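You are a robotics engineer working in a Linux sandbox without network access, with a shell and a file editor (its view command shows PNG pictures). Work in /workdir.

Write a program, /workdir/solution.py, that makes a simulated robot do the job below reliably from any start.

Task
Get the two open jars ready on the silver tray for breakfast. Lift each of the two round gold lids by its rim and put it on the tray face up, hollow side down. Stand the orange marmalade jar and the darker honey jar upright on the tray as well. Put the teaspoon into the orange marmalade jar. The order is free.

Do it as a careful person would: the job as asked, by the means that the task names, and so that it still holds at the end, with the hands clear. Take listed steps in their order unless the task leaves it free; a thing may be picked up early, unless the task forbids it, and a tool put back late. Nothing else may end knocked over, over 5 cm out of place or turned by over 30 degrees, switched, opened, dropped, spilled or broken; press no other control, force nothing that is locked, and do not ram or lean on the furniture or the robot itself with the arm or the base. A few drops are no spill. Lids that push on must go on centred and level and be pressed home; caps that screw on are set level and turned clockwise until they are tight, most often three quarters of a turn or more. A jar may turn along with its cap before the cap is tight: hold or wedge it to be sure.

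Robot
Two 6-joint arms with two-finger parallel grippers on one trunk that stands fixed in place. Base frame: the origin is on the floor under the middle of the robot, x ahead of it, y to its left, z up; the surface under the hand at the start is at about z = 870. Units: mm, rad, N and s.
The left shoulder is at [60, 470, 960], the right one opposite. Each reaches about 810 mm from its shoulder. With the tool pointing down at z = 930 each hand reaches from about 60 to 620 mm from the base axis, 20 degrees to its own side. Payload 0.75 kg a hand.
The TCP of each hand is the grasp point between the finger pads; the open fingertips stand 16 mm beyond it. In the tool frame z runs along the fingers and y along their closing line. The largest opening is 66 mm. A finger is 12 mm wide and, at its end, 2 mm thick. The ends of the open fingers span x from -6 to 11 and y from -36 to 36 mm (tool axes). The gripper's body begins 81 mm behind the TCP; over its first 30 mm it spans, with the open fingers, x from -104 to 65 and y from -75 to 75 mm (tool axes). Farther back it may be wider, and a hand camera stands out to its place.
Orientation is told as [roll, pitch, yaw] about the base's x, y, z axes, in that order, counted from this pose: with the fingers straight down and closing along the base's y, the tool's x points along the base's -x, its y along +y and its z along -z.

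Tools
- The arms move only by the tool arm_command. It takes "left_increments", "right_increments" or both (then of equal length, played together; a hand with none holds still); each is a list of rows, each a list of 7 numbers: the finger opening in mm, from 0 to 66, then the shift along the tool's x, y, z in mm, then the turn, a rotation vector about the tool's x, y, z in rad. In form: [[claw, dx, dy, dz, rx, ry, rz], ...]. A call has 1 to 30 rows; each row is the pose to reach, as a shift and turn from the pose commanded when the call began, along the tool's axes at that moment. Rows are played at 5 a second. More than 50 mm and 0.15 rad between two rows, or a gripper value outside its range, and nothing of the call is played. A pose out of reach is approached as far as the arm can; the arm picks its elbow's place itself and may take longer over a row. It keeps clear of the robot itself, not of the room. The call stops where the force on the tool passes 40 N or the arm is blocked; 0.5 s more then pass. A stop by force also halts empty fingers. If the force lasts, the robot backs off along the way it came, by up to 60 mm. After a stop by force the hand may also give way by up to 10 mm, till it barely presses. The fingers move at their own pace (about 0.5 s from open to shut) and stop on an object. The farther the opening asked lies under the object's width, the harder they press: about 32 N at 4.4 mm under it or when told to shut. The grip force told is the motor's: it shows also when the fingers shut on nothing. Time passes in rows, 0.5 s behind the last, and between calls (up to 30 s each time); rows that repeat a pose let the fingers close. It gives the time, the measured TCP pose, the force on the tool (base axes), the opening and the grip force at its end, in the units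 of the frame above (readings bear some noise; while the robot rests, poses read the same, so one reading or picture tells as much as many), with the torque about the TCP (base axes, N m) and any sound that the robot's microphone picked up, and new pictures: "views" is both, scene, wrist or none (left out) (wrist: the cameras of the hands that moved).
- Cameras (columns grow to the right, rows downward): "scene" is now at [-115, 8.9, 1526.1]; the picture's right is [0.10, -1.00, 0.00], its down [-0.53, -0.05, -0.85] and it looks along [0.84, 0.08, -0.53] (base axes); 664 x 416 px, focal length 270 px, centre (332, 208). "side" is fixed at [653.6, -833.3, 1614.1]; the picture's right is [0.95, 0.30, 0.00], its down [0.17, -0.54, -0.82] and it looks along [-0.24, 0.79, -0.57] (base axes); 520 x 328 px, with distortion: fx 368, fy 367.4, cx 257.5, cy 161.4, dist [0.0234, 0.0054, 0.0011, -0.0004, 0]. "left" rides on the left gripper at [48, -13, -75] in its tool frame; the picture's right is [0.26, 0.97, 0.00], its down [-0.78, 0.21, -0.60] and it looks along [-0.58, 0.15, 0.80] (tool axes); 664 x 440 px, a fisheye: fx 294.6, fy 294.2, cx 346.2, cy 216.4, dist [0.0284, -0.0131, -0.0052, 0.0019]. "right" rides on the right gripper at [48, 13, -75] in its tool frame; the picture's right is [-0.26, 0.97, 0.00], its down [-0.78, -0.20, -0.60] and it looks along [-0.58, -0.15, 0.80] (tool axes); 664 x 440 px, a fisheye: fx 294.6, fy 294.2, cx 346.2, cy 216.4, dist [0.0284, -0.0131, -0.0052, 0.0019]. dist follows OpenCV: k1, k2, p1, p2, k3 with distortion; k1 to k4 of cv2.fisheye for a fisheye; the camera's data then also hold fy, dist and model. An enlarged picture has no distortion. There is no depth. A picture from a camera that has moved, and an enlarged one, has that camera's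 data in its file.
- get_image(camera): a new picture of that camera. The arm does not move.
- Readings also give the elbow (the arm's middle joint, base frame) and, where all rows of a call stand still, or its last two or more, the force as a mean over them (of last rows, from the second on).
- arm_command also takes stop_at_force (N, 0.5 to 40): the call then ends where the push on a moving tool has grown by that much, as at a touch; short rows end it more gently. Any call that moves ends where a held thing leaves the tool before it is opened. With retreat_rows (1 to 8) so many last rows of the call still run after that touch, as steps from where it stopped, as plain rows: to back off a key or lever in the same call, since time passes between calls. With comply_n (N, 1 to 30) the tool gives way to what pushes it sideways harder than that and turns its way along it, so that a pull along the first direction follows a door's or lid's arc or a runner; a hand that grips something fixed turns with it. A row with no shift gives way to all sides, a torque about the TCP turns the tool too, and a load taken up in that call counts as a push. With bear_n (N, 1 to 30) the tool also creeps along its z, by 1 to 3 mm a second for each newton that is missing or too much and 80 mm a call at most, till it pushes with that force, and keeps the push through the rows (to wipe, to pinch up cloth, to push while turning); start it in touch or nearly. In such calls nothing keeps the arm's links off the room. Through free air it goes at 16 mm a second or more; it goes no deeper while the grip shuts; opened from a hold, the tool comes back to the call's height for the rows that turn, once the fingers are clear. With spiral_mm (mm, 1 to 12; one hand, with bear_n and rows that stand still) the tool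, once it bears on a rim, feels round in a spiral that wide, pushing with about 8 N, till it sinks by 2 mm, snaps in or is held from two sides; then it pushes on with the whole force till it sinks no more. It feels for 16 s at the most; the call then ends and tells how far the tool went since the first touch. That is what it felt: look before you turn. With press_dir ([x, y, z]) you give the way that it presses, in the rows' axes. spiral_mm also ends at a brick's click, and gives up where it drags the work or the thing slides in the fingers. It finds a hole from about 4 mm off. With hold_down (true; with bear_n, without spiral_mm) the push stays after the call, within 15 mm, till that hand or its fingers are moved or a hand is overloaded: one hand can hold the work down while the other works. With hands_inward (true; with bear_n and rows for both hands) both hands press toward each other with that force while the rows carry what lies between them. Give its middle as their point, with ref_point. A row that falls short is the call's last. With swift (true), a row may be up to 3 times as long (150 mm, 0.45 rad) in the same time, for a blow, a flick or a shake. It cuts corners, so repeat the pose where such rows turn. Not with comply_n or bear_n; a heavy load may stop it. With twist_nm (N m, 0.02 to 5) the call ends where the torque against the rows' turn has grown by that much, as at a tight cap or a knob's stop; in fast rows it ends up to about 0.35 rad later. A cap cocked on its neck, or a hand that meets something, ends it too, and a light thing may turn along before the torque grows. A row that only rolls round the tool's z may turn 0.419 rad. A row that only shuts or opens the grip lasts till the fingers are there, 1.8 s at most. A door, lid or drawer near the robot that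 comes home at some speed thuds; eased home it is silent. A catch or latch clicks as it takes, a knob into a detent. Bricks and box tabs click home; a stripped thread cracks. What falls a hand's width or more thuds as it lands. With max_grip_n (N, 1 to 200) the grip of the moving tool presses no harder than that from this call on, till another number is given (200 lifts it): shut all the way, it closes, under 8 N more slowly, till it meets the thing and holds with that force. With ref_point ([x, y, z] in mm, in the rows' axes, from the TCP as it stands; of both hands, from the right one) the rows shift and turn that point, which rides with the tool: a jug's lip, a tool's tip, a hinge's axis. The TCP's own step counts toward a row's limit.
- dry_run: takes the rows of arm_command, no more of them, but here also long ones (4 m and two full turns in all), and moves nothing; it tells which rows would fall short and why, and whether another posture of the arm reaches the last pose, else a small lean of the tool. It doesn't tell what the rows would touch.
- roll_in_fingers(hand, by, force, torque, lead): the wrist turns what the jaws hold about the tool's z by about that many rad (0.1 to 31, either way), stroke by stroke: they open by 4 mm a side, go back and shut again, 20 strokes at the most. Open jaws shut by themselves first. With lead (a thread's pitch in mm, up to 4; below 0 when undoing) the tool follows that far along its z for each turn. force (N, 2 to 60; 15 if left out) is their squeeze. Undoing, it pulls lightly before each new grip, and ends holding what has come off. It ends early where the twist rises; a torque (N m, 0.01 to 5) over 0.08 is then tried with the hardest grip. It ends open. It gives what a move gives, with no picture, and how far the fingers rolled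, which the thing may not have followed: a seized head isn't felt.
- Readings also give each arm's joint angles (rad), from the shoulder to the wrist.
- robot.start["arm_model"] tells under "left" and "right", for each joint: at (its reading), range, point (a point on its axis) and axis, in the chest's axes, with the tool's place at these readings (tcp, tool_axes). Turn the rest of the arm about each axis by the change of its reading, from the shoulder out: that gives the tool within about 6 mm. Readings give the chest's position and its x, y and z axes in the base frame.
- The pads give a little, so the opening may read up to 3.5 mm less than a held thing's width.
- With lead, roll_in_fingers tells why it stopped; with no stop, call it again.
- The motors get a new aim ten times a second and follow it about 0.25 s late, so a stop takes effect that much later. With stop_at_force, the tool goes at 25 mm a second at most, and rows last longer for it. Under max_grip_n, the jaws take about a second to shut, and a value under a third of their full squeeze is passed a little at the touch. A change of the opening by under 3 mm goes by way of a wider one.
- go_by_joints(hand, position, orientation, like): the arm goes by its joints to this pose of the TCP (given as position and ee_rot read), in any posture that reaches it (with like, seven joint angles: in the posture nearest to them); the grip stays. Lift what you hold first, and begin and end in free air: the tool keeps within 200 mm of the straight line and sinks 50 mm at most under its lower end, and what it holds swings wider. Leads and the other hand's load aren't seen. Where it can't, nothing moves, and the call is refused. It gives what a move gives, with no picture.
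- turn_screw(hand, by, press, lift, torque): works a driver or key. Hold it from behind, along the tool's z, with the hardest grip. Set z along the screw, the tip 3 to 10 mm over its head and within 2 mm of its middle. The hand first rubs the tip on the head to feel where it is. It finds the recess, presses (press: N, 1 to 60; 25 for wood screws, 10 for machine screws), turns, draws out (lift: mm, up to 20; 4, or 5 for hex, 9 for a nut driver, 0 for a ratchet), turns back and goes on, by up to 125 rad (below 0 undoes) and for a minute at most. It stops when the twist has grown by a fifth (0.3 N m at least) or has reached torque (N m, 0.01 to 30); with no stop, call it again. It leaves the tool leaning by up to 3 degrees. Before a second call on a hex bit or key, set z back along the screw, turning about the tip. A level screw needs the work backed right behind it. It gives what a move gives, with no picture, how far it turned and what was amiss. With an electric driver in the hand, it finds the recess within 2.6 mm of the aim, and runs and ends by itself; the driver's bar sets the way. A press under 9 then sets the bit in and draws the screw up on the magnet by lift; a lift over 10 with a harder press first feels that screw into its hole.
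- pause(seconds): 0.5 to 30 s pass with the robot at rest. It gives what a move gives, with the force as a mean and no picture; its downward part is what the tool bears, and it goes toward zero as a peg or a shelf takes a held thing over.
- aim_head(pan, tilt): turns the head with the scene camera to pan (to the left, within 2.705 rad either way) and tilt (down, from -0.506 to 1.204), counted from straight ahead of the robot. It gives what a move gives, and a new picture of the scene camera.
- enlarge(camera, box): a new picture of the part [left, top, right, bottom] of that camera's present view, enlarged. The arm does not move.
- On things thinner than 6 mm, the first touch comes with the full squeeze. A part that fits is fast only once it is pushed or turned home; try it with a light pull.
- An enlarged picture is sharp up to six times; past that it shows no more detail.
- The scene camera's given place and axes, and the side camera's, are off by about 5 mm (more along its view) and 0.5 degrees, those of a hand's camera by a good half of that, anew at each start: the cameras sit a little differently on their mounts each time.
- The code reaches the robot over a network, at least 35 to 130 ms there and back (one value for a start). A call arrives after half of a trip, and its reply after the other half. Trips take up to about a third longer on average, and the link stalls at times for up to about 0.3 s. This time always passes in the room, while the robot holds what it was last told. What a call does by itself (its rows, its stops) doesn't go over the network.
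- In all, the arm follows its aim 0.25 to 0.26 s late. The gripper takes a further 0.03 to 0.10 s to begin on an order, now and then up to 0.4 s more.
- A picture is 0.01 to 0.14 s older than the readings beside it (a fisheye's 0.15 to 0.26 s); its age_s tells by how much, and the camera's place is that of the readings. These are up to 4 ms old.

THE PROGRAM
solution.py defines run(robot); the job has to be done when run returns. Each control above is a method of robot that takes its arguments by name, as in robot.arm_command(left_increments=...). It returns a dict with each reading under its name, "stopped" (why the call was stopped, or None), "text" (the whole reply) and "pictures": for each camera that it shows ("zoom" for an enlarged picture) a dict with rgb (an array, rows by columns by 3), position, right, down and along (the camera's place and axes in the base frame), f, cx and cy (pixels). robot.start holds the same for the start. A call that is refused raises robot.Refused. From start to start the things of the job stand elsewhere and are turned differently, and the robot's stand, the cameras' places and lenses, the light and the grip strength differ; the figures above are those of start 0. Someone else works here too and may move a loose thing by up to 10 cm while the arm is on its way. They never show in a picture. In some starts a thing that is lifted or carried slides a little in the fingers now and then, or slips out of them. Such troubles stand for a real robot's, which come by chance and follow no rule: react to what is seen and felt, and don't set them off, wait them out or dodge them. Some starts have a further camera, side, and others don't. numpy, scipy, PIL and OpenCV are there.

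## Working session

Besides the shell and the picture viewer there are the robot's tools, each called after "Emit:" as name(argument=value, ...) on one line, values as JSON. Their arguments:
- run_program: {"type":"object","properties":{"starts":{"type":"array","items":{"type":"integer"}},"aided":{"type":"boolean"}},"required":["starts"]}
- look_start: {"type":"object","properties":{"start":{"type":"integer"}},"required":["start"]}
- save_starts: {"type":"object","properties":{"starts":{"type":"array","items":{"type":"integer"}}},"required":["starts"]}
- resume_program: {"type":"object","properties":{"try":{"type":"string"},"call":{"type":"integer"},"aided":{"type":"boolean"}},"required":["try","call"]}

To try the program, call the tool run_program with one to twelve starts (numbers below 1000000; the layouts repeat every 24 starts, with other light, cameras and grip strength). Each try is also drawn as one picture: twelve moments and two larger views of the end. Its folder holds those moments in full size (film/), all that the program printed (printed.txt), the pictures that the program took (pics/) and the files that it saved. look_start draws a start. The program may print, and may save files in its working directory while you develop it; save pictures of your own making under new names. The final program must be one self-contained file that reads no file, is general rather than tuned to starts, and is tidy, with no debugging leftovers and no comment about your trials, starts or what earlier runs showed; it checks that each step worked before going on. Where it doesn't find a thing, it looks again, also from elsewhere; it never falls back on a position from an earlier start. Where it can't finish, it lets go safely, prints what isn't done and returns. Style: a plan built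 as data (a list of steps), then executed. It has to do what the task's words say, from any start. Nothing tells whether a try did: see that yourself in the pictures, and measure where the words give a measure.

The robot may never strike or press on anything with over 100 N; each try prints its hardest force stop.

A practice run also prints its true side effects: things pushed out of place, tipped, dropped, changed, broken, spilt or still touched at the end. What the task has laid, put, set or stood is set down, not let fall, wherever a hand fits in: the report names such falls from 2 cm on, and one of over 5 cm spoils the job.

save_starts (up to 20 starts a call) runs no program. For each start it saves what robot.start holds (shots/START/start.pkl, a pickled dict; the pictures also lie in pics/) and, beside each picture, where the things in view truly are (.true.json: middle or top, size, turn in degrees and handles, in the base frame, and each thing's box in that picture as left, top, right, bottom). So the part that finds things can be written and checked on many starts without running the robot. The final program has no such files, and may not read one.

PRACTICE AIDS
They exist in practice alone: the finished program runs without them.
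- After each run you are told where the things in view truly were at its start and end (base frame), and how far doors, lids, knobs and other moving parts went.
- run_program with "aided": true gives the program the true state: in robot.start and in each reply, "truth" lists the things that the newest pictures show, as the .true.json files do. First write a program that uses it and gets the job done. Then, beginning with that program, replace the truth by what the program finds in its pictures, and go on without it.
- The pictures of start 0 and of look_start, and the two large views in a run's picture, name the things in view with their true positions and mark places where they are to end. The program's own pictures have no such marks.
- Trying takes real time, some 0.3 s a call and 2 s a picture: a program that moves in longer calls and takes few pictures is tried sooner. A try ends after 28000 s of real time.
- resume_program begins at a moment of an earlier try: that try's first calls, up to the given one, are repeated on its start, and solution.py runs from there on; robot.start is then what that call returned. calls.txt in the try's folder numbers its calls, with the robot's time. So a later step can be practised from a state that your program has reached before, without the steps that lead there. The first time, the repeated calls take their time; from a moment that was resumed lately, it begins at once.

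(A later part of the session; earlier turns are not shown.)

```bash
cd /workdir && cat src/f_plan.py src/g_hand.py src/h_do.py dev/log.py
```

```text
# ---------------------------------------------------------------- the plan

@dataclass(frozen=True, eq=False)
class Step:
    """One hand takes one thing and sets it down at spot; the teaspoon goes into the marmalade."""
    name: str
    hand: str
    pitch: float
    skew: float = 0.0           # of the tool from the arm's plane
    draw: float = 0.0           # how far a distant jar is drawn in before it is lifted
    spot: np.ndarray = None


MOST_TWIST = 2.97
DIP_PITCH = np.radians(76)
HANDLE, BOWL, TIP = np.array([(-52.0, 0, 0), (43, 0, 9), (70, 0, 11)])
FINGERTIPS = np.array([3.0, 0.0, 16.0])
JAR_FLOOR, OVER_JAR = 6.0, 125.0
HEAD = np.array([-120.0, 0.0, 1505.0])


def hand_points(opening):
    """Points on the outside of a hand, in the tool frame."""
    fingers = [(3 + front * (6 + 0.3 * back), side * (opening / 2 + 3 + 0.35 * back), 16 - back)
               for back in (0, 20, 45, 70) for front in (-1, 1) for side in (-1, 1)]
    rail = itertools.product((-30, 30), (-75, -38, 0, 38, 75), (-81, -111))
    brackets = itertools.product((-104, -67, 65), (-35, 0, 35), (-81, -111))
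    wrist = [45 * level(angle) - back * UP for angle in np.arange(6) * np.pi / 3 for back in (150, 200)]
    return np.array([*fingers, *rail, *brackets, *wrist], float)


OPEN_HAND, NARROW_HAND = hand_points(OPEN), hand_points(24)


def grasp_pose(step, foot, back=0.0, up=0.0):
    """The tool pose that holds a round thing, or a station on the way to it."""
    height, depth = KINDS[step.name].hold
    centre, axis = foot.place(height * UP), foot.axes[:, 2]
    yaw = bearing(step.hand, centre) + step.skew
    axes = tool_axes(yaw, step.pitch - np.arctan2(axis @ level(yaw), axis[2]))
    axes = axes @ about_z(np.arctan((axis @ axes[:, 1]) / (axis @ axes[:, 0])))
    return Pose(centre - depth * axes[:, 2] - back * level(yaw) + up * UP, axes)


def lifted(step, pose, height):
    """Lids go straight up, jars by the elbow alone."""
    return raised(step.hand, pose, height) if KINDS[step.name].glass else pose.shifted(height * UP)


def drawn_in(step, pose):
    return pose.shifted(-step.draw * level(bearing(step.hand, pose.at)))


def handle_pose(step, spoon, up=0.0):
    """The tool pose that has the spoon's handle between the fingertips and its bowl in the camera's view."""
    point = spoon.place(HANDLE)
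    plane = bearing(step.hand, point)
    twist = np.clip(wrap(plane - heading(spoon.axes[:, 0])), -MOST_TWIST, MOST_TWIST)
    axes = tool_axes(plane - twist, step.pitch)
    pose = Pose(point + up * UP - axes @ FINGERTIPS, axes)
    return within_reach(step.hand, pose) if up > 40 else pose


def spoon_in_hand(pivot, slide=0.0):
    """The spoon in the tool frame, when its bowl hangs by pivot below the fingertips."""
    axes = FINGERS_DOWN @ about_y(pivot)
    return Pose(FINGERTIPS - axes @ (HANDLE - slide * AHEAD), axes)


def dip_pose(hand, side, in_hand, point):
    """The tool pose, fingers nearly level and camera on top, that brings in_hand (tool frame) to point."""
    at = point
    for _ in range(4):
        axes = tool_axes(bearing(hand, at), DIP_PITCH, side * MOST_TWIST)
        at = point - axes @ in_hand
    return Pose(at, axes)


def tray_margin(tray, points):
    """How far the points lie inside the tray's flat floor."""
    return (TRAY_HALF - TRAY_WALL - np.abs(tray.local(points)[..., :2])).min(axis=-1)


def on_tray(scene, name):
    return tray_margin(scene[TRAY], scene[name].at) > KINDS[name].shape.radius - 5


def room(points, scene, *without):
    """How far each set of points (the last axis but one) stays from the things of the scene."""
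    least = np.full(points.shape[:-2], 100.0)
    for name in set(scene) - set(without):
        if name == TRAY:
            aside, top = np.abs(tray_margin(scene[TRAY], points) + TRAY_WALL / 2) - TRAY_WALL / 2, TRAY_HEIGHT
        elif name == SPOON:
            x, y, _ = np.moveaxis(scene[SPOON].local(points), -1, 0)
            aside, top = np.hypot(np.maximum(np.abs(x) - 55, 0), y) - 15, 14.0
        else:
            aside, top = apart(points, scene[name].at) - KINDS[name].shape.radius, KINDS[name].shape.height
        least = np.minimum(least, np.maximum(aside, points[..., 2] - TABLE - top).min(axis=-1))
    return least


def shortfall(value, ample, least):
    """A cost that is 0 where value is ample, rises to 9 where it is the least allowed, and is endless below."""
    return np.where(value < least, np.inf, 9 * (np.maximum(ample - value, 0) / (ample - least)) ** 2)


def strain(hand, wrists):
    """The cost of reaching so far with the wrist (the last axis but one runs over its places)."""
    return shortfall(-np.linalg.norm(wrists - SHOULDER[hand], axis=-1).max(axis=-1), -540, -597)


def carried(hand, points, foot, spots):
    """Points that ride with a thing, once it has been taken from foot to each of the spots."""
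    turns = turn((bearing(hand, spots) - bearing(hand, foot))[:, None] * UP)
    return spots[:, None] + (points - foot) @ turns.transpose(0, 2, 1)


def body_points(step, foot):
    """Points on the hand and the thing: on the way in, and as the thing is carried."""
    kind = KINDS[step.name]
    ring = foot.place(kind.shape.radius * level(np.arange(12) * np.pi / 6))
    poses = [grasp_pose(step, foot, *station) for station in ((0, 0), *kind.approach[1:3])]
    held = np.vstack([poses[0].place(OPEN_HAND), ring, [foot.at]])
    return np.vstack([held, *(pose.place(OPEN_HAND) for pose in poses[1:])]), held + lifted(step, poses[0], kind.lift).at - poses[0].at


def wrist_points(step, foot):
    grasp = grasp_pose(step, foot)
    return np.array([pose.place(WRIST) for pose in (grasp, lifted(step, grasp, KINDS[step.name].lift))])


def taking_cost(step, scene):
    foot = scene[step.name]
    hand = np.vstack([grasp_pose(step, foot, *at).place(OPEN_HAND) for at in ((0, 0), *KINDS[step.name].approach[1:])])
    cost = strain(step.hand, wrist_points(step, foot)[:1 if step.draw else 2]) + shortfall(room(hand, scene, step.name), 22, 0)
    if step.draw:
        cost += 5 + step.draw / 25 + shortfall(room(body_points(step, drawn_in(step, foot))[0], scene, step.name), 25, 8)
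    return float(cost + 5 * abs(step.skew))


def placing_costs(step, scene, spots):
    """The cost of carrying the step's thing from where it is to each of the spots."""
    foot, hand = drawn_in(step, scene[step.name]), step.hand
    costs = strain(hand, carried(hand, wrist_points(step, foot), foot.at, spots)) + 0.003 * apart(spots, foot.at)
    if KINDS[step.name].glass and overtaxed(hand, grasp_pose(step, foot)):
        costs[apart(spots, SHOULDER[hand]) < apart(foot.at, SHOULDER[hand])] = np.inf
    fine = np.isfinite(costs)
    if fine.any():
        standing, flying = body_points(step, foot)
        gap = room(carried(hand, standing, foot.at, spots[fine]), scene, step.name, TRAY)
        gap = np.minimum(gap, room(carried(hand, standing, foot.at, spots[fine]), {TRAY: scene[TRAY]}) + 10)
        for part in np.linspace(0.1, 1, 7):
            midway = carried(hand, flying, foot.at, between(hand, foot.at, spots[fine], part))
            gap = np.minimum(gap, room(midway, scene, step.name, TRAY) + 14 * (part < 1) + 16 * (not KINDS[step.name].glass))
        costs[fine] += shortfall(gap, 36, 10)
    return costs


def spoon_ways(hand, scene):
    """The steps by which that hand could take the spoon, with their costs."""
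    ways = []
    for rank, pitch in enumerate((8, 0, 18, -8, 28)):
        step = Step(SPOON, hand, np.radians(pitch))
        pose = handle_pose(step, scene[SPOON])
        cost = rank + strain(hand, pose.place([WRIST])) + shortfall(room(pose.place(NARROW_HAND), scene, SPOON), 20, -2)
        ways.append((float(cost), step))
    return ways


def dipping_costs(hand, scene, spots):
    """The cost of putting the spoon into the marmalade, if that stood at each of the spots."""
    foot = SHOULDER[hand] * [1, 1, 0] + [650, 0, TABLE]
    poses = [dip_pose(hand, side, spoon_in_hand(0).place(TIP), foot + height * UP)
             for side in (-1, 1) for height in (JAR_FLOOR, OVER_JAR)]
    wrists, points = (carried(hand, np.vstack([pose.place(part) for pose in poses]), foot, spots) for part in (WRIST, NARROW_HAND))
    return strain(hand, wrists) + shortfall(room(points, scene, SPOON, MARMALADE_JAR), 25, 3)


def best_dip(scene):
    return min(((cost + dipping_costs(hand, scene, scene[MARMALADE_JAR].at[None])[0], step)
                for hand in HANDS for cost, step in spoon_ways(hand, scene)), key=lambda way: way[0])


def settled(scene):
    """The scene without what is still to be moved onto the tray."""
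    return {name: pose for name, pose in scene.items() if name not in TO_MOVE or on_tray(scene, name)}


def tray_spots(name, scene):
    """Spots on the tray and their costs: off the rim, in the head's sight, and the marmalade handy for the spoon."""
    kind, tray = KINDS[name], scene[TRAY]
    spots = tray.place(grid((AHEAD, TRAY_HALF[0], 14), (LEFT, TRAY_HALF[1], 14)))
    costs = shortfall(tray_margin(tray, spots) - kind.shape.radius, 34, 12)
    spots, costs = spots[np.isfinite(costs)], costs[np.isfinite(costs)]
    costs += 0.004 * (130 + (spots - tray.at) @ AHEAD * (-1 if kind.glass else 1))
    behind = level(heading(tray.at - HEAD))
    for other in set(TO_MOVE) & set(settled(scene)) - {name}:
        offsets = scene[other].at - spots
        depth = np.clip(offsets @ behind, -115 * KINDS[other].glass, 115 * kind.glass)
        costs += 4 * ramp(np.linalg.norm(offsets - depth[:, None] * behind, axis=1), 85, 45)
    if kind is MARMALADE and SPOON in scene:
        rest = settled(scene)
        dips = np.array([dipping_costs(hand, rest, spots) for hand in HANDS])
        takes = np.array([[min(cost for cost, _ in spoon_ways(hand, rest))] for hand in HANDS])
        costs += np.minimum((dips + takes).min(axis=0), 40) + 0.1 * np.minimum(dips.max(axis=0), 10)
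    return spots, costs


def counter_spots(name, scene, next_hand):
    """Spots beside the tray where one hand can leave a thing for the other, and their costs."""
    spots = np.array([540.0, 0.0, TABLE]) + grid((AHEAD, 200, 40), (LEFT, 320, 40))
    spots = spots[tray_margin(scene[TRAY], spots) < -TRAY_WALL - KINDS[name].shape.radius - 15]
    return spots, 7 + (np.maximum(apart(spots, SHOULDER[next_hand]) - 580, 0) / 50) ** 2


def ways_to_move(name, scene, hand, spots, spot_costs):
    """The cheapest steps, with their costs, that take the thing to one of the spots, no two of them close."""
    kind, ways = KINDS[name], []
    for draw, skew, (rank, pitch) in itertools.product((0, 30, 60) if kind.glass else (0,), (0.0, 0.5, -0.5),
                                                       enumerate(kind.pitches)):
        step = Step(name, hand, np.radians(pitch), skew, draw)
        if not draw or overtaxed(hand, grasp_pose(step, scene[name])):
            cost = 0.4 * rank + taking_cost(step, scene)
            if cost + spot_costs.min() < min((way[0] for way in ways), default=np.inf) + 1:
                costs = cost + spot_costs + placing_costs(step, scene, spots)
                ways += [(costs[k], step, spots[k]) for k in np.flatnonzero(np.isfinite(costs))]
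    chosen = []
    for cost, step, spot in sorted(ways, key=lambda way: way[0]):
        if len(chosen) < 4 and all(apart(spot, other.spot) > 55 for _, other in chosen):
            chosen.append((cost, replace(step, spot=spot)))
    return chosen


def ways_to_do(name, scene):
    hands = [hand for hand in HANDS if apart(scene[name].at, SHOULDER[hand]) < 800]
    spots = tray_spots(name, scene)
    ways = [way for hand in hands for way in ways_to_move(name, scene, hand, *spots)]
    if min((cost for cost, _ in ways), default=np.inf) > 12:
        for hand, other in (HANDS, HANDS[::-1]):
            if hand in hands and apart(scene[name].at, SHOULDER[other]) > 680:
                ways += ways_to_move(name, scene, hand, *counter_spots(name, scene, other))[:2]
    return ways


def make_plan(scene, to_do):
    """A list of steps that does as many of these things as can be done, the spoon last.

    A beam search over the order and the spots: a part of a plan is judged by its own cost
    and by what the rest would cost at best.
    """
    dips = SPOON in to_do and MARMALADE_JAR in scene
    things = frozenset(to_do) - {SPOON}
    if dips and not np.isfinite(best_dip(settled(scene) | {MARMALADE_JAR: scene[MARMALADE_JAR]})[0]):
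        things |= {MARMALADE_JAR}
    least = {name: min([cost for cost, _ in ways_to_do(name, scene)] + [15.0]) for name in things}
    beam, endings = [(0.0, [], scene, things)], []
    while beam:
        grown = []
        for total, steps, now, left in beam:
            cost, dip = best_dip(now) if dips and on_tray(now, MARMALADE_JAR) else (np.inf, None)
            endings.append((total + 200 * len(left) + min(cost, 190), steps + [dip] * bool(np.isfinite(cost))))
            for name in sorted(left):
                if sum(step.name == name for step in steps) < 2:
                    for cost, step in ways_to_do(name, now):
                        then = now | {name: upright(step.spot)}
                        rest = left - {name} if on_tray(then, name) else left
                        outlook = total + cost + sum(2.0 if other == name else least[other] for other in rest)
                        grown.append((outlook, (total + cost, steps + [step], then, rest)))
        beam = []
        for _, entry in sorted(grown, key=lambda pair: pair[0]):
            if len(beam) < 8 and sum(entry[3] == other[3] for other in beam) < 4:
                beam.append(entry)
    return min(endings, key=lambda ending: ending[0])[1]


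# ---------------------------------------------------------------- a hand with its camera

class Hand(Arm):
    """An arm and its camera. What the camera shows is told in the frame of the arm's own readings."""

    def __init__(self, robot, hand):
        super().__init__(robot, hand)
        self.mount, self.mount_support = None, 0.0

    def look(self):
        view = View(self.robot.get_image(camera=self.hand)["pictures"][self.hand])
        view.pose = self.pose.holding(view.pose)
        if self.opening == OPEN and self.mount_support < 0.99:
            self.find_mount(view)
        view.pose = self.pose.times(self.mount or view.pose)
        return view

    def find_mount(self, view):
        """Works out where the camera truly sits from where it sees the fingertips."""
        mask, outline, tool = finger_mask(view), finger_outline(OPEN), upright((0, 0, 0))
        start = seek(view, mask, outline, tool, grid((AHEAD, 10, 1), (LEFT, 10, 1), (UP, 9, 3)), 2)[0]
        found = fit(view, mask, outline, start, tool, view.pose.at, [3, 3, 3, 0.005, 0.005, 0.005], 5)
        if found.support > max(self.mount_support, 0.9):
            self.mount, self.mount_support = found.pose.holding(view.pose), found.support

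    def sight(self, name, expected, span):
        """The pose of a round thing that is expected within span of that pose."""
        kind, view = KINDS[name], self.look()
        colours = balanced(view, expected.at)
        mask = outline_mask(view, colours, kind, expected.at)
        shifts = grid((AHEAD, span, 3), (LEFT, span, 3), (UP, min(span, 21), 3))
        start = seek(view, mask, kind.shape.outline, expected, shifts, 3)[0]
        found = fit(view, mask, kind.shape.outline, start, expected, self.pose.at, [10, 10, 10, 0.06, 0.06, 0.06],
                    8, 1.0 * kind.glass)
        cover = sample(kind.colour(colours), view.pixels(found.pose.place(kind.shape.core))[None]).mean()
        LOG('sight', name, view, found, cover, self, expected)
        if found.support < 0.55 or cover < 0.6 * kind.cover:
            raise Trouble(f"the {self.hand} hand does not see the {name} where it was")
        return found.pose

    def sight_spoon(self, expected, span, rise):
        """The pose of the spoon on the counter, expected within span and rise of that pose."""
        view = self.look()
        mask = steel_mask(balanced(view, expected.at))
        shifts = grid((AHEAD, span, 3), (LEFT, span, 3), (UP, rise, 6))
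        pose = match(view, blurred(mask, 2.5), SPOON_PATTERN, spun(expected, 0.12, 0.06), shifts)[0]
        shifts = grid((AHEAD, 4, 1), (LEFT, 4, 1), (UP, min(rise, 4), 2))
        pose, score = match(view, blurred(mask, 1.2), SPOON_PATTERN, spun(pose, 0.045, 0.015), shifts)
        LOG('spoon', view, pose, score, self, expected)
        if score < 0.3:
            raise Trouble(f"the {self.hand} hand does not see the teaspoon where it was")
        return pose

    def check_hold(self, name, width):
        if abs(self.width - width) > 5:
            raise Trouble(f"the {name} is not in the {self.hand} hand")


# ---------------------------------------------------------------- the steps

def take(hand, step, foot):
    """Closes in on a round thing by sight and grips it; returns its pose."""
    kind = KINDS[step.name]
    hand.swing(within_reach(hand.hand, grasp_pose(step, foot, *kind.approach[0])))
    for station, span, within in zip(kind.approach[1:], (27, 9, 6), (14, 5, 3)):
        for _ in range(3):
            hand.go(grasp_pose(step, foot, *station))
            LOG('at', 'station', hand, grasp_pose(step, foot, *station))
            foot = hand.sight(step.name, foot, span)
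            if hand.pose.gap(grasp_pose(step, foot, *station))[0] < within:
                break
    hand.go(grasp_pose(step, foot), 6.0)
    LOG('at', 'grasp', hand, grasp_pose(step, foot))
    hand.relax()
    hand.grip(0.0)
    LOG('at', 'gripped', hand, grasp_pose(step, foot))
    hand.check_hold(step.name, kind.width)
    return foot


def move(hand, step, scene):
    kind = KINDS[step.name]
    foot = take(hand, step, scene[step.name])
    grasp = Pose(hand.pose.at, grasp_pose(step, foot).axes)
    rise = hand.lift if kind.glass else hand.go
    hand.load = float(kind.glass)
    rise(grasp.shifted(LIFT * UP), 10.0)
    LOG('at', 'lifted', hand, grasp.shifted(LIFT * UP))
    hand.check_hold(step.name, kind.width)
    LOG('look', hand, 'lifted')
    spot = step.spot + foot.at - scene[step.name].at + TRAY_FLOOR * UP
    swing = (bearing(hand.hand, spot) - bearing(hand.hand, foot.at)) * UP
    down, foot = (pose.turned(swing, foot.at).shifted(spot - foot.at) for pose in (grasp, foot))
    over = raised(hand.hand, down, LIFT - TRAY_FLOOR) if kind.glass else down.shifted((LIFT - TRAY_FLOOR) * UP)
    hand.go(over, 15.0)
    LOG('at', 'carried', hand, over)
    LOG('look', hand, 'carried')
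    rise(down.shifted(9 * UP), 8.0)
    LOG('at', 'lowered', hand, down.shifted(9 * UP))
    hand.load = 0.0
    hand.touch_down(down, 16, rise)
    LOG('at', 'down', hand, down)
    hand.relax()
    LOG('look', hand, 'down')
    hand.grip(OPEN)
    LOG('at', 'open', hand, down)
    left_at = Pose(hand.pose.at, down.axes)
    away = level(heading(left_at.axes[:, 2]))
    stations = [within_reach(hand.hand, left_at.shifted(up * UP - back * away)) for back, up in kind.approach[::-1]]
    hand.go(stations[0], 8.0)
    LOG('at', 'back', hand, stations[0])
    hand.go(stations[2])
    LOG('look', hand, 'left')
    hand.go(stations[3])


def dip(hand, step, scene):
    spoon = scene[SPOON]
    hand.swing(handle_pose(step, spoon, 190))
    for up, span in ((90, 27), (30, 9)):
        hand.go(handle_pose(step, spoon, up))
        spoon = hand.sight_spoon(spoon, span, 12 if up > 50 else 6)
    hand.opening = 26.0
    hand.go(handle_pose(step, spoon, 14), 10.0)
    LOG('at', 'spoon over', hand, handle_pose(step, spoon))
    LOG('look', hand, 'spoon over')
    hand.touch_down(handle_pose(step, spoon, 8), 28, hand.go)
    LOG('at', 'spoon down', hand, handle_pose(step, spoon))
    LOG('look', hand, 'spoon down')
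    grasp = Pose(hand.pose.at, handle_pose(step, spoon).axes)
    hand.grip(0.0)
    LOG('at', 'spoon gripped', hand, handle_pose(step, spoon))
    LOG('look', hand, 'spoon gripped')
    hand.go(grasp.shifted(30 * UP), 8.0)
    LOG('at', 'spoon lifted', hand, handle_pose(step, spoon))
    LOG('look', hand, 'spoon lifted')
    hand.check_hold(SPOON, 8.0)
    lying = upright(grasp.place(FINGERTIPS), heading(-grasp.axes[:, 0])).times(upright(-HANDLE))
    held = grasp.holding(lying)
    side = np.sign(hand.joints[5])
    jar = scene[MARMALADE_JAR]
    tip = held.place((70, 0, 11))
    hand.go(within_reach(hand.hand, grasp.shifted(190 * UP)))
    hand.swing(dip_pose(hand.hand, side, tip, np.r_[grasp.at[:2], TABLE + 170]))
    LOG('look', hand, 'spoon turned')
    hand.go(dip_pose(hand.hand, side, tip, jar.place(140 * UP)))
    LOG('at', 'over jar', hand, dip_pose(hand.hand, side, tip, jar.place(140 * UP)))
    jar = hand.sight(MARMALADE_JAR, jar, 27)
    hand.go(dip_pose(hand.hand, side, tip, jar.place(120 * UP)))
    jar = hand.sight(MARMALADE_JAR, jar, 9)
    hand.go(dip_pose(hand.hand, side, held.place((43, 0, 9)), jar.place(103 * UP)), 8.0)
    LOG('look', hand, 'spoon in mouth')
    bottom = dip_pose(hand.hand, side, held.place((20, 0, 9)), jar.place((JAR_FLOOR + 50) * UP))
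    hand.go(bottom.shifted(15 * UP), 8.0)
    LOG('at', 'nearly down', hand, bottom.shifted(15 * UP))
    hand.touch_down(bottom, 10, hand.go)
    LOG('at', 'spoon in', hand, bottom)
    LOG('look', hand, 'spoon in')
    hand.relax()
    hand.grip(40.0)
    LOG('look', hand, 'spoon free')
    hand.go(hand.pose.shifted(-50 * hand.pose.axes[:, 2] + 20 * UP), 10.0)
    hand.opening = OPEN
    hand.go(hand.pose.shifted(120 * UP))


def survey(robot):
    view = View(robot.aim_head(pan=0.0, tilt=0.8)["pictures"]["scene"])
    return search(view, {}, (*TO_MOVE, SPOON))


def run(robot):
    hands = {side: Hand(robot, side) for side in HANDS}
    for hand in hands.values():
        hand.park()
    scene = survey(robot)
    LOG('scene', scene)
    plan = make_plan(scene, [*(name for name in TO_MOVE if not on_tray(scene, name)), SPOON])
    for step in plan:
        LOG('step', step)
        hand = hands[step.hand]
        (dip if step.name == SPOON else move)(hand, step, scene)
        if step.spot is not None:
            scene = {**scene, step.name: upright(step.spot)}
        hand.park()


# ---------------------------------------------------------------- development logging
import pickle, time, traceback
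from PIL import Image
np.set_printoptions(precision=1, suppress=True, linewidth=200)
_log = open('log.txt', 'w')
DEBUG, _STATE, _DATA = [], dict(truth=None, calls=0, t=0, pics=0), []
def say(*a): print('%3d %5.0f' % (_STATE['calls'], _STATE['t']), *a, file=_log, flush=True)
def _draw(v, items, name):
    im = np.clip(v.rgb * 1.2, 0, 255).astype(np.uint8)
    for pts, col in items:
        for u in v.pixels(pts):
            if np.all(np.abs(u) < 5000): cv2.circle(im, (int(u[0] * 16), int(u[1] * 16)), 10, col, -1, cv2.LINE_AA, 4)
    cv2.putText(im, '%d %s' % (_STATE['calls'], name), (8, 22), 0, .7, (255, 255, 0), 2)
    Image.fromarray(im).save('v%03d.jpg' % _STATE['calls'], quality=88)
def _truth(name, near):
    key = {'first lid': 'lid', 'second lid': 'lid', 'marmalade jar': 'orange marmalade jar', 'tray': 'baking tray'}.get(name, name)
    c = [t for t in _STATE['truth'] or [] if t['name'] == key]
    return min(c, key=lambda t: apart(np.array(t['centre']), near)) if c else None
def _tell(name, near):
    t = _truth(name, near)
    return 'true %s foot %s tilt %s yaw %s' % (t['centre'][:2], t['foot_top_z'], t['tilt'], t['yaw']) if t else ''
def LOG(what, *a):
    if what == 'sight':
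        name, view, found, cover, hand, expected = a
        say(' sight', name, 'sup %.2f vis %.2f cov %.2f' % (found.support, found.visible, cover), 'at', found.pose.at, 'moved', found.pose.at - expected.at,
            'tilt', np.degrees(found.pose.axes[:2, 2] @ about_z(bearing(hand.hand, found.pose.at))[:2, :2]), 'mount %.2f' % hand.mount_support, _tell(name, found.pose.at))
        _draw(view, [(KINDS[name].shape.outline(found.pose, view.pose.at)[0], (0, 255, 0))], name)
    elif what == 'spoon':
        view, pose, score, hand, expected = a
        say(' spoon', '%.2f' % score, pose.at, 'moved', pose.at - expected.at, 'yaw %.1f' % np.degrees(heading(pose.axes[:, 0])), _tell(SPOON, pose.at))
        _draw(view, [(pose.place(SPOON_PATTERN[0][SPOON_PATTERN[1] < 0]), (0, 255, 0))], 'spoon')
    elif what == 'at':
        tag, hand, goal = a
        say(' ', tag, 'err', (hand.pose.at - goal.at) @ about_z(bearing(hand.hand, goal.at)), 'deg', np.degrees(turn_of(hand.pose.axes @ goal.axes.T) @ about_z(bearing(hand.hand, goal.at))),
            'w %.1f' % hand.width, 'F', np.array(_STATE['reply'][hand.hand + '_contact_force']) @ about_z(bearing(hand.hand, goal.at)), 'q', hand.joints.round(2).tolist())
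    elif what == 'look':
        if not LOOKS: return
        hand, tag = a
        view = hand.look(); _draw(view, [], tag)
        name = _STATE['step'].name
        say('  look', tag, _tell(name, hand.pose.at))
    elif what == 'scene':
        sc = a[0]; out = []
        for n, p in sc.items():
            t = _truth(n, p.at); out.append('%s %s%s' % (n[:3], p.at[:2].round(), '%s' % (p.at - t['centre'])[:2].round() if t else ''))
        say('scene', *out, *DEBUG); DEBUG.clear()
    elif what == 'step':
        s = _STATE['step'] = a[0]
        say('STEP', s.name, s.hand, round(np.degrees(s.pitch)), s.skew, s.spot)
    else:
        say(what, *a)
class _Spy:
    def __init__(self, robot): self._robot, self.start, self.Refused = robot, robot.start, robot.Refused
    def __getattr__(self, name):
        def call(**k):
            r = getattr(self._robot, name)(**k)
            _STATE['reply'] = r; _STATE['calls'] += 1; _STATE['t'] = r.get('t', _STATE['t'])
            if r.get('truth'): _STATE['truth'] = r['truth']
            if r.get('stopped'): say('STOPPED', r['stopped'])
            for line in r['text'].split('\n'):
                if 'sound' in line or 'heard' in line: say('SOUND', line)
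            return r
        return call
_play = Arm.play
_joints = open('joints.txt', 'w')
def _logged_play(self, aims, **options):
    try: _play(self, aims, **options)
    finally:
        f = lambda v: ' '.join('%5d' % round(x * 1000) for x in v)
        print(_STATE['calls'], self.hand[0], 'n%2d' % len(aims), 'q', f(self.joints), '| lag', f(self.joints - joints_for(self.hand, aims[-1])), '| z %.1f' % self.pose.at[2], 'F', np.array(_STATE['reply'][self.hand + '_contact_force']) @ about_z(self.joints[0]), file=_joints, flush=True)
Arm.play = _logged_play
_run = run
LOOKS = True
def run(robot):
    try: _run(_Spy(robot))
    except Exception: say(traceback.format_exc()); print(traceback.format_exc()[-300:])
```

```bash
cd /workdir && cat src/a_head.py src/b_arm.py
```

```text
"""Breakfast tray: two lids and two open jars go onto the tray, the teaspoon into the marmalade.

The head camera surveys the counter, a plan (a list of steps) is made from what it shows, and
the steps are carried out one by one. Each grasp is steered by the hand's own camera. After
each step the counter is surveyed again, and the plan is made anew if anything is amiss.
Units are mm and rad, in the base frame unless the tool frame is named.
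"""
import itertools
from dataclasses import dataclass, replace

import cv2
import numpy as np
from scipy import ndimage
from scipy.spatial.transform import Rotation

TABLE = 870.0
AHEAD, LEFT, UP = np.eye(3)
HANDS = ("left", "right")
OPEN = 66.0


class Trouble(Exception):
    """A step did not work out; the counter has to be looked at again."""


class Stopped(Trouble):
    """The robot broke off a move."""


# ---------------------------------------------------------------- geometry

def unit(v):
    return v / np.maximum(np.linalg.norm(v, axis=-1, keepdims=True), 1e-9)


def wrap(angle):
    return (angle + np.pi) % (2 * np.pi) - np.pi


def turn(vector):
    return Rotation.from_rotvec(vector).as_matrix()


def turn_of(matrix):
    return Rotation.from_matrix(matrix).as_rotvec()


def about_y(angle):
    c, s = np.cos(angle), np.sin(angle)
    return np.array([[c, 0, s], [0, 1, 0], [-s, 0, c]])


def about_z(angle):
    c, s = np.cos(angle), np.sin(angle)
    return np.array([[c, -s, 0], [s, c, 0], [0, 0, 1]])


def heading(vector):
    return np.arctan2(vector[..., 1], vector[..., 0])


def level(angle):
    """The horizontal unit vector with that heading."""
    return np.stack([np.cos(angle), np.sin(angle), np.zeros_like(angle, float)], axis=-1)


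def apart(a, b):
    """Horizontal distance."""
    return np.hypot(a[..., 0] - b[..., 0], a[..., 1] - b[..., 1])


@dataclass(frozen=True, eq=False)
class Pose:
    at: np.ndarray
    axes: np.ndarray

    def place(self, points):
        """From this frame to the base frame."""
        return self.at + np.asarray(points, float) @ self.axes.T

    def local(self, points):
        """From the base frame to this frame."""
        return (np.asarray(points, float) - self.at) @ self.axes

    def times(self, inner):
        return Pose(self.place(inner.at), self.axes @ inner.axes)

    def holding(self, outer):
        """The other pose as seen from this frame."""
        return Pose(self.local(outer.at), self.axes.T @ outer.axes)

    def inverse(self):
        return Pose(-self.at @ self.axes, self.axes.T)

    def shifted(self, by):
        return Pose(self.at + by, self.axes)

    def turned(self, vector, pivot):
        matrix = turn(vector)
        return Pose(pivot + matrix @ (self.at - pivot), matrix @ self.axes)

    def toward(self, other, part):
        rotation = turn(part * turn_of(other.axes @ self.axes.T))
        return Pose(self.at + part * (other.at - self.at), rotation @ self.axes)

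    def gap(self, other):
        """Distance and angle to the other pose."""
        return np.linalg.norm(other.at - self.at), np.linalg.norm(turn_of(other.axes @ self.axes.T))


def upright(at, yaw=0.0):
    return Pose(np.array(at, float), about_z(yaw))


# ---------------------------------------------------------------- arm kinematics

FINGERS_DOWN = np.diag([-1.0, 1.0, -1.0])
SHOULDER = {"left": np.array([60.0, 470.0, 960.0]), "right": np.array([60.0, -470.0, 960.0])}
UPPER_ARM, UPPER_BEND = np.hypot(300.0, 60.0), np.arctan2(60.0, 300.0)
FOREARM, HAND_LENGTH = 300.0, 200.0
WRIST = -HAND_LENGTH * UP
# The wrist is told by its sideways bend, its bend in the arm's plane and its twist.
JOINT_LOW = np.array([-3.054, -1.815, UPPER_BEND + 0.05, -1.5, -1.832, -3.054])
JOINT_HIGH = np.array([3.054, 1.221, 3.106, 1.5, 2.199, 3.054])


def tool_axes(yaw, pitch, twist=0.0):
    """Fingers leaning by pitch from straight down toward the heading yaw; untwisted, they close level."""
    return about_z(yaw) @ about_y(-pitch) @ FINGERS_DOWN @ about_z(twist)


def bearing(hand, point):
    return heading(point - SHOULDER[hand])


def within_reach(hand, pose):
    """The pose, drawn toward the shoulder if the arm would be stretched."""
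    wrist = pose.place(WRIST) - SHOULDER[hand]
    excess = np.hypot(*wrist[:2]) - np.sqrt(585.0 ** 2 - wrist[2] ** 2)
    return pose.shifted(-max(excess, 0) * level(heading(wrist)))


def skeleton(hand, joints):
    """Elbow, wrist and tool pose at these joint angles."""
    swing = about_z(joints[0])
    elbow = SHOULDER[hand] + UPPER_ARM * (swing @ about_y(joints[1] + UPPER_BEND))[:, 2]
    forearm = swing @ about_y(joints[1] + joints[2])
    wrist = elbow + FOREARM * forearm[:, 2]
    axes = forearm @ turn([joints[3], joints[4], 0]) @ about_z(joints[5])
    return elbow, wrist, Pose(wrist + HAND_LENGTH * axes[:, 2], axes)


def joints_for(hand, pose):
    """Joint angles for a tool pose, elbow up; stretched out if it is too far."""
    wrist = pose.place(WRIST) - SHOULDER[hand]
    bend = np.arccos(np.clip((wrist @ wrist - UPPER_ARM ** 2 - FOREARM ** 2) / (2 * UPPER_ARM * FOREARM), -1, 1))
    lean = np.arctan2(np.hypot(wrist[0], wrist[1]), wrist[2])
    shoulder = lean - np.arctan2(FOREARM * np.sin(bend), UPPER_ARM + FOREARM * np.cos(bend)) - UPPER_BEND
    swing, elbow = heading(wrist), bend + UPPER_BEND
    rest = (about_z(swing) @ about_y(shoulder + elbow)).T @ pose.axes
    wrist_bend = unit(np.cross(UP, rest[:, 2])) * np.arctan2(np.hypot(*rest[:2, 2]), rest[2, 2])
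    return np.array([swing, shoulder, elbow, *wrist_bend[:2], heading((turn(-wrist_bend) @ rest)[:, 0])])


def levers(joints):
    """How far the upper arm, the forearm and the hand each reach out, in m."""
    return np.array([UPPER_ARM, FOREARM, HAND_LENGTH]) / 1000 * np.sin(np.cumsum(joints[[1, 2, 4]]) + [UPPER_BEND, 0, 0])


def lag(joints, way, load):
    """How far weight and friction keep the soft joints from their command; load counts in jars."""
    upper, fore, tool = levers(joints)
    own = np.array([0, upper + 0.6 * fore + 0.2 * tool, fore + 0.33 * tool, 0, tool, 0])
    borne = np.array([0, upper + fore + tool, fore + tool, 0, tool, 0]) * load
    sag = own * [0, 68, 21, 0, 18, 0] + borne * [0, 23, 16, 0, 60, 0]
    friction = [2.8, 7.5, 3, 0, 4, 1.5] + own * [0, 31, 10, 0, 0, 0] + borne * [0, 8, 3, 0, 0, 0]
    return (sag - way * friction) / 1000


def overtaxed(hand, pose):
    """Whether the shoulder is too weak to draw in a jar that is held there."""
    return levers(joints_for(hand, pose)) @ [1.15, 0.75, 0.35] > 0.512


def raised(hand, pose, height):
    """The pose that the elbow alone reaches at that height over this one."""
    joints = joints_for(hand, pose)
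    slant = joints[1] + joints[2]
    outward = FOREARM * (np.sqrt(1 - (np.cos(slant) + height / FOREARM) ** 2) - np.sin(slant))
    return pose.shifted(height * UP + outward * level(joints[0]))


def eased(length):
    """Parts of a way of that many strides, starting and ending gently."""
    count = int(np.ceil(1.5 * max(length, 0.1)))
    parts = np.arange(1, count + 1) / count
    return parts * parts * (3 - 2 * parts)


def between(hand, start, goal, part):
    """That part of the way from one point to others, going round the shoulder."""
    shoulder = SHOULDER[hand]
    angle, radius, height = (first + part * (last - first) for first, last in (
        (bearing(hand, start), bearing(hand, goal)), (apart(start, shoulder), apart(goal, shoulder)),
        (start[2] - shoulder[2], goal[..., 2] - shoulder[2])))
    return shoulder + radius[..., None] * level(angle) + height[..., None] * UP


def glided(hand, start, goal, stride):
    """Poses along the way round the shoulder; the tool turns along with the arm's plane."""
    distance, angle = start.gap(goal)
    first, last = (Pose(pose.at, about_z(-bearing(hand, pose.at)) @ pose.axes) for pose in (start, goal))
    ways = [(between(hand, start.at, goal.at, part), first.toward(last, part).axes)
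            for part in eased(max(distance / stride, angle / 0.1))]
    return [Pose(at, about_z(bearing(hand, at)) @ axes) for at, axes in ways]


def swung(hand, start, goal, stride):
    """Poses along the way on which every joint turns evenly."""
    first, last = joints_for(hand, start), joints_for(hand, goal)
    distance, angle = start.gap(goal)
    length = max(distance / stride, max(np.abs(last - first).max(), angle) / 0.12)
    return [skeleton(hand, first + part * (last - first))[2] for part in eased(length)]


class Arm:
    """Moves one hand by its readings and makes up for the lag of its joints."""

    LEAST_TURN = np.array([0.001, 0.002, 0.002, 0.0, 0.004, 0.003])

    def __init__(self, robot, hand):
        self.robot, self.hand = robot, hand
        self.note(robot.start)
        self.aim = self.pose
        self.opening, self.load = OPEN, 0.0

    def note(self, reply):
        hand = self.hand
        axes = Rotation.from_euler("xyz", reply[hand + "_ee_rot"]).as_matrix() @ FINGERS_DOWN
        self.pose = Pose(np.array(reply[hand + "_position"], float), axes)
        self.width = reply[hand + "_gripper_width"]
        self.joints = joints_for(hand, self.pose)

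    def play(self, aims):
        """Sends the aims as rows, as many calls as it takes."""
        dense, last = [], self.aim
        for aim in aims:
            distance, angle = last.gap(aim)
            count = int(max(distance / 48, angle / 0.145)) + 1
            dense += [last.toward(aim, (k + 1) / count) for k in range(count)]
            last = aim
        for first in range(0, len(dense), 30):
            part = dense[first:first + 30]
            steps = [self.aim.holding(aim) for aim in part]
            rows = [[float(v) for v in (self.opening, *s.at, *turn_of(s.axes))] for s in steps]
            self.end_move(self.robot.arm_command(**{self.hand + "_increments": rows}), part[-1])

    def end_move(self, reply, aim):
        self.note(reply)
        self.aim = self.pose if reply["stopped"] else aim
        if reply["stopped"]:
            raise Stopped(f"the {self.hand} arm was stopped: {reply['stopped']}")

    def follow(self, poses):
        """Goes through the poses, each joint led by its lag."""
        reached, way, aims = self.joints, np.zeros(6), []
        for pose in poses:
            wanted = joints_for(self.hand, pose)
            moves = (np.abs(wanted - reached) > self.LEAST_TURN) | (np.sign(wanted - reached) == way)
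            way = np.where(moves, np.sign(wanted - reached), way)
            reached = np.where(moves, wanted, reached)
            aims.append(skeleton(self.hand, np.clip(reached - lag(reached, way, self.load), JOINT_LOW, JOINT_HIGH))[2])
        self.play(aims + aims[-1:])

    def go(self, goal, stride=25.0):
        self.follow(glided(self.hand, self.pose, goal, stride))

    def swing(self, goal, stride=40.0):
        self.follow(swung(self.hand, self.pose, goal, stride))

    def lift(self, goal, stride):
        """Goes to the goal's height and orientation, with a load by the elbow alone: the shoulder is weak."""
        start = Pose(self.pose.at, goal.axes)
        heights = eased(abs(goal.at[2] - start.at[2]) / stride) * (goal.at[2] - start.at[2])
        self.follow([raised(self.hand, start, height) for height in heights])

    def grip(self, opening):
        self.opening = opening
        self.play([self.aim] * 4)

    def touch_down(self, pose, leeway, sink):
        """Sinks to where a touch is due, and on by up to leeway, till the arm stays behind its aim."""
        for depth in np.arange(3.0, leeway + 3, 4.0):
            goal = pose.shifted(-depth * UP)
            sink(goal, 4.0)
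            if self.pose.at[2] - goal.at[2] > 2.5:
                return
        raise Trouble(f"the {self.hand} hand felt nothing under it")

    def relax(self):
        """Aims at where the arm is, so that it neither presses nor springs when it lets go."""
        self.follow([self.pose])

    def park(self):
        """Goes out of the head's view, to a pose that is commanded outright."""
        joints = np.array([0.5 if self.hand == "left" else -0.5, -0.28, 1.53, 0, 1.89, 0])
        aim = skeleton(self.hand, joints)[2]
        if self.pose.gap(aim)[0] > 60:
            self.swing(aim)
        orientation = Rotation.from_matrix(aim.axes @ FINGERS_DOWN).as_euler("xyz")
        self.end_move(self.robot.go_by_joints(hand=self.hand, position=aim.at.tolist(), orientation=orientation.tolist(),
                                              like=[-0.5, -0.28, 0, 1.53, 0, 1.89, 0]), aim)
```

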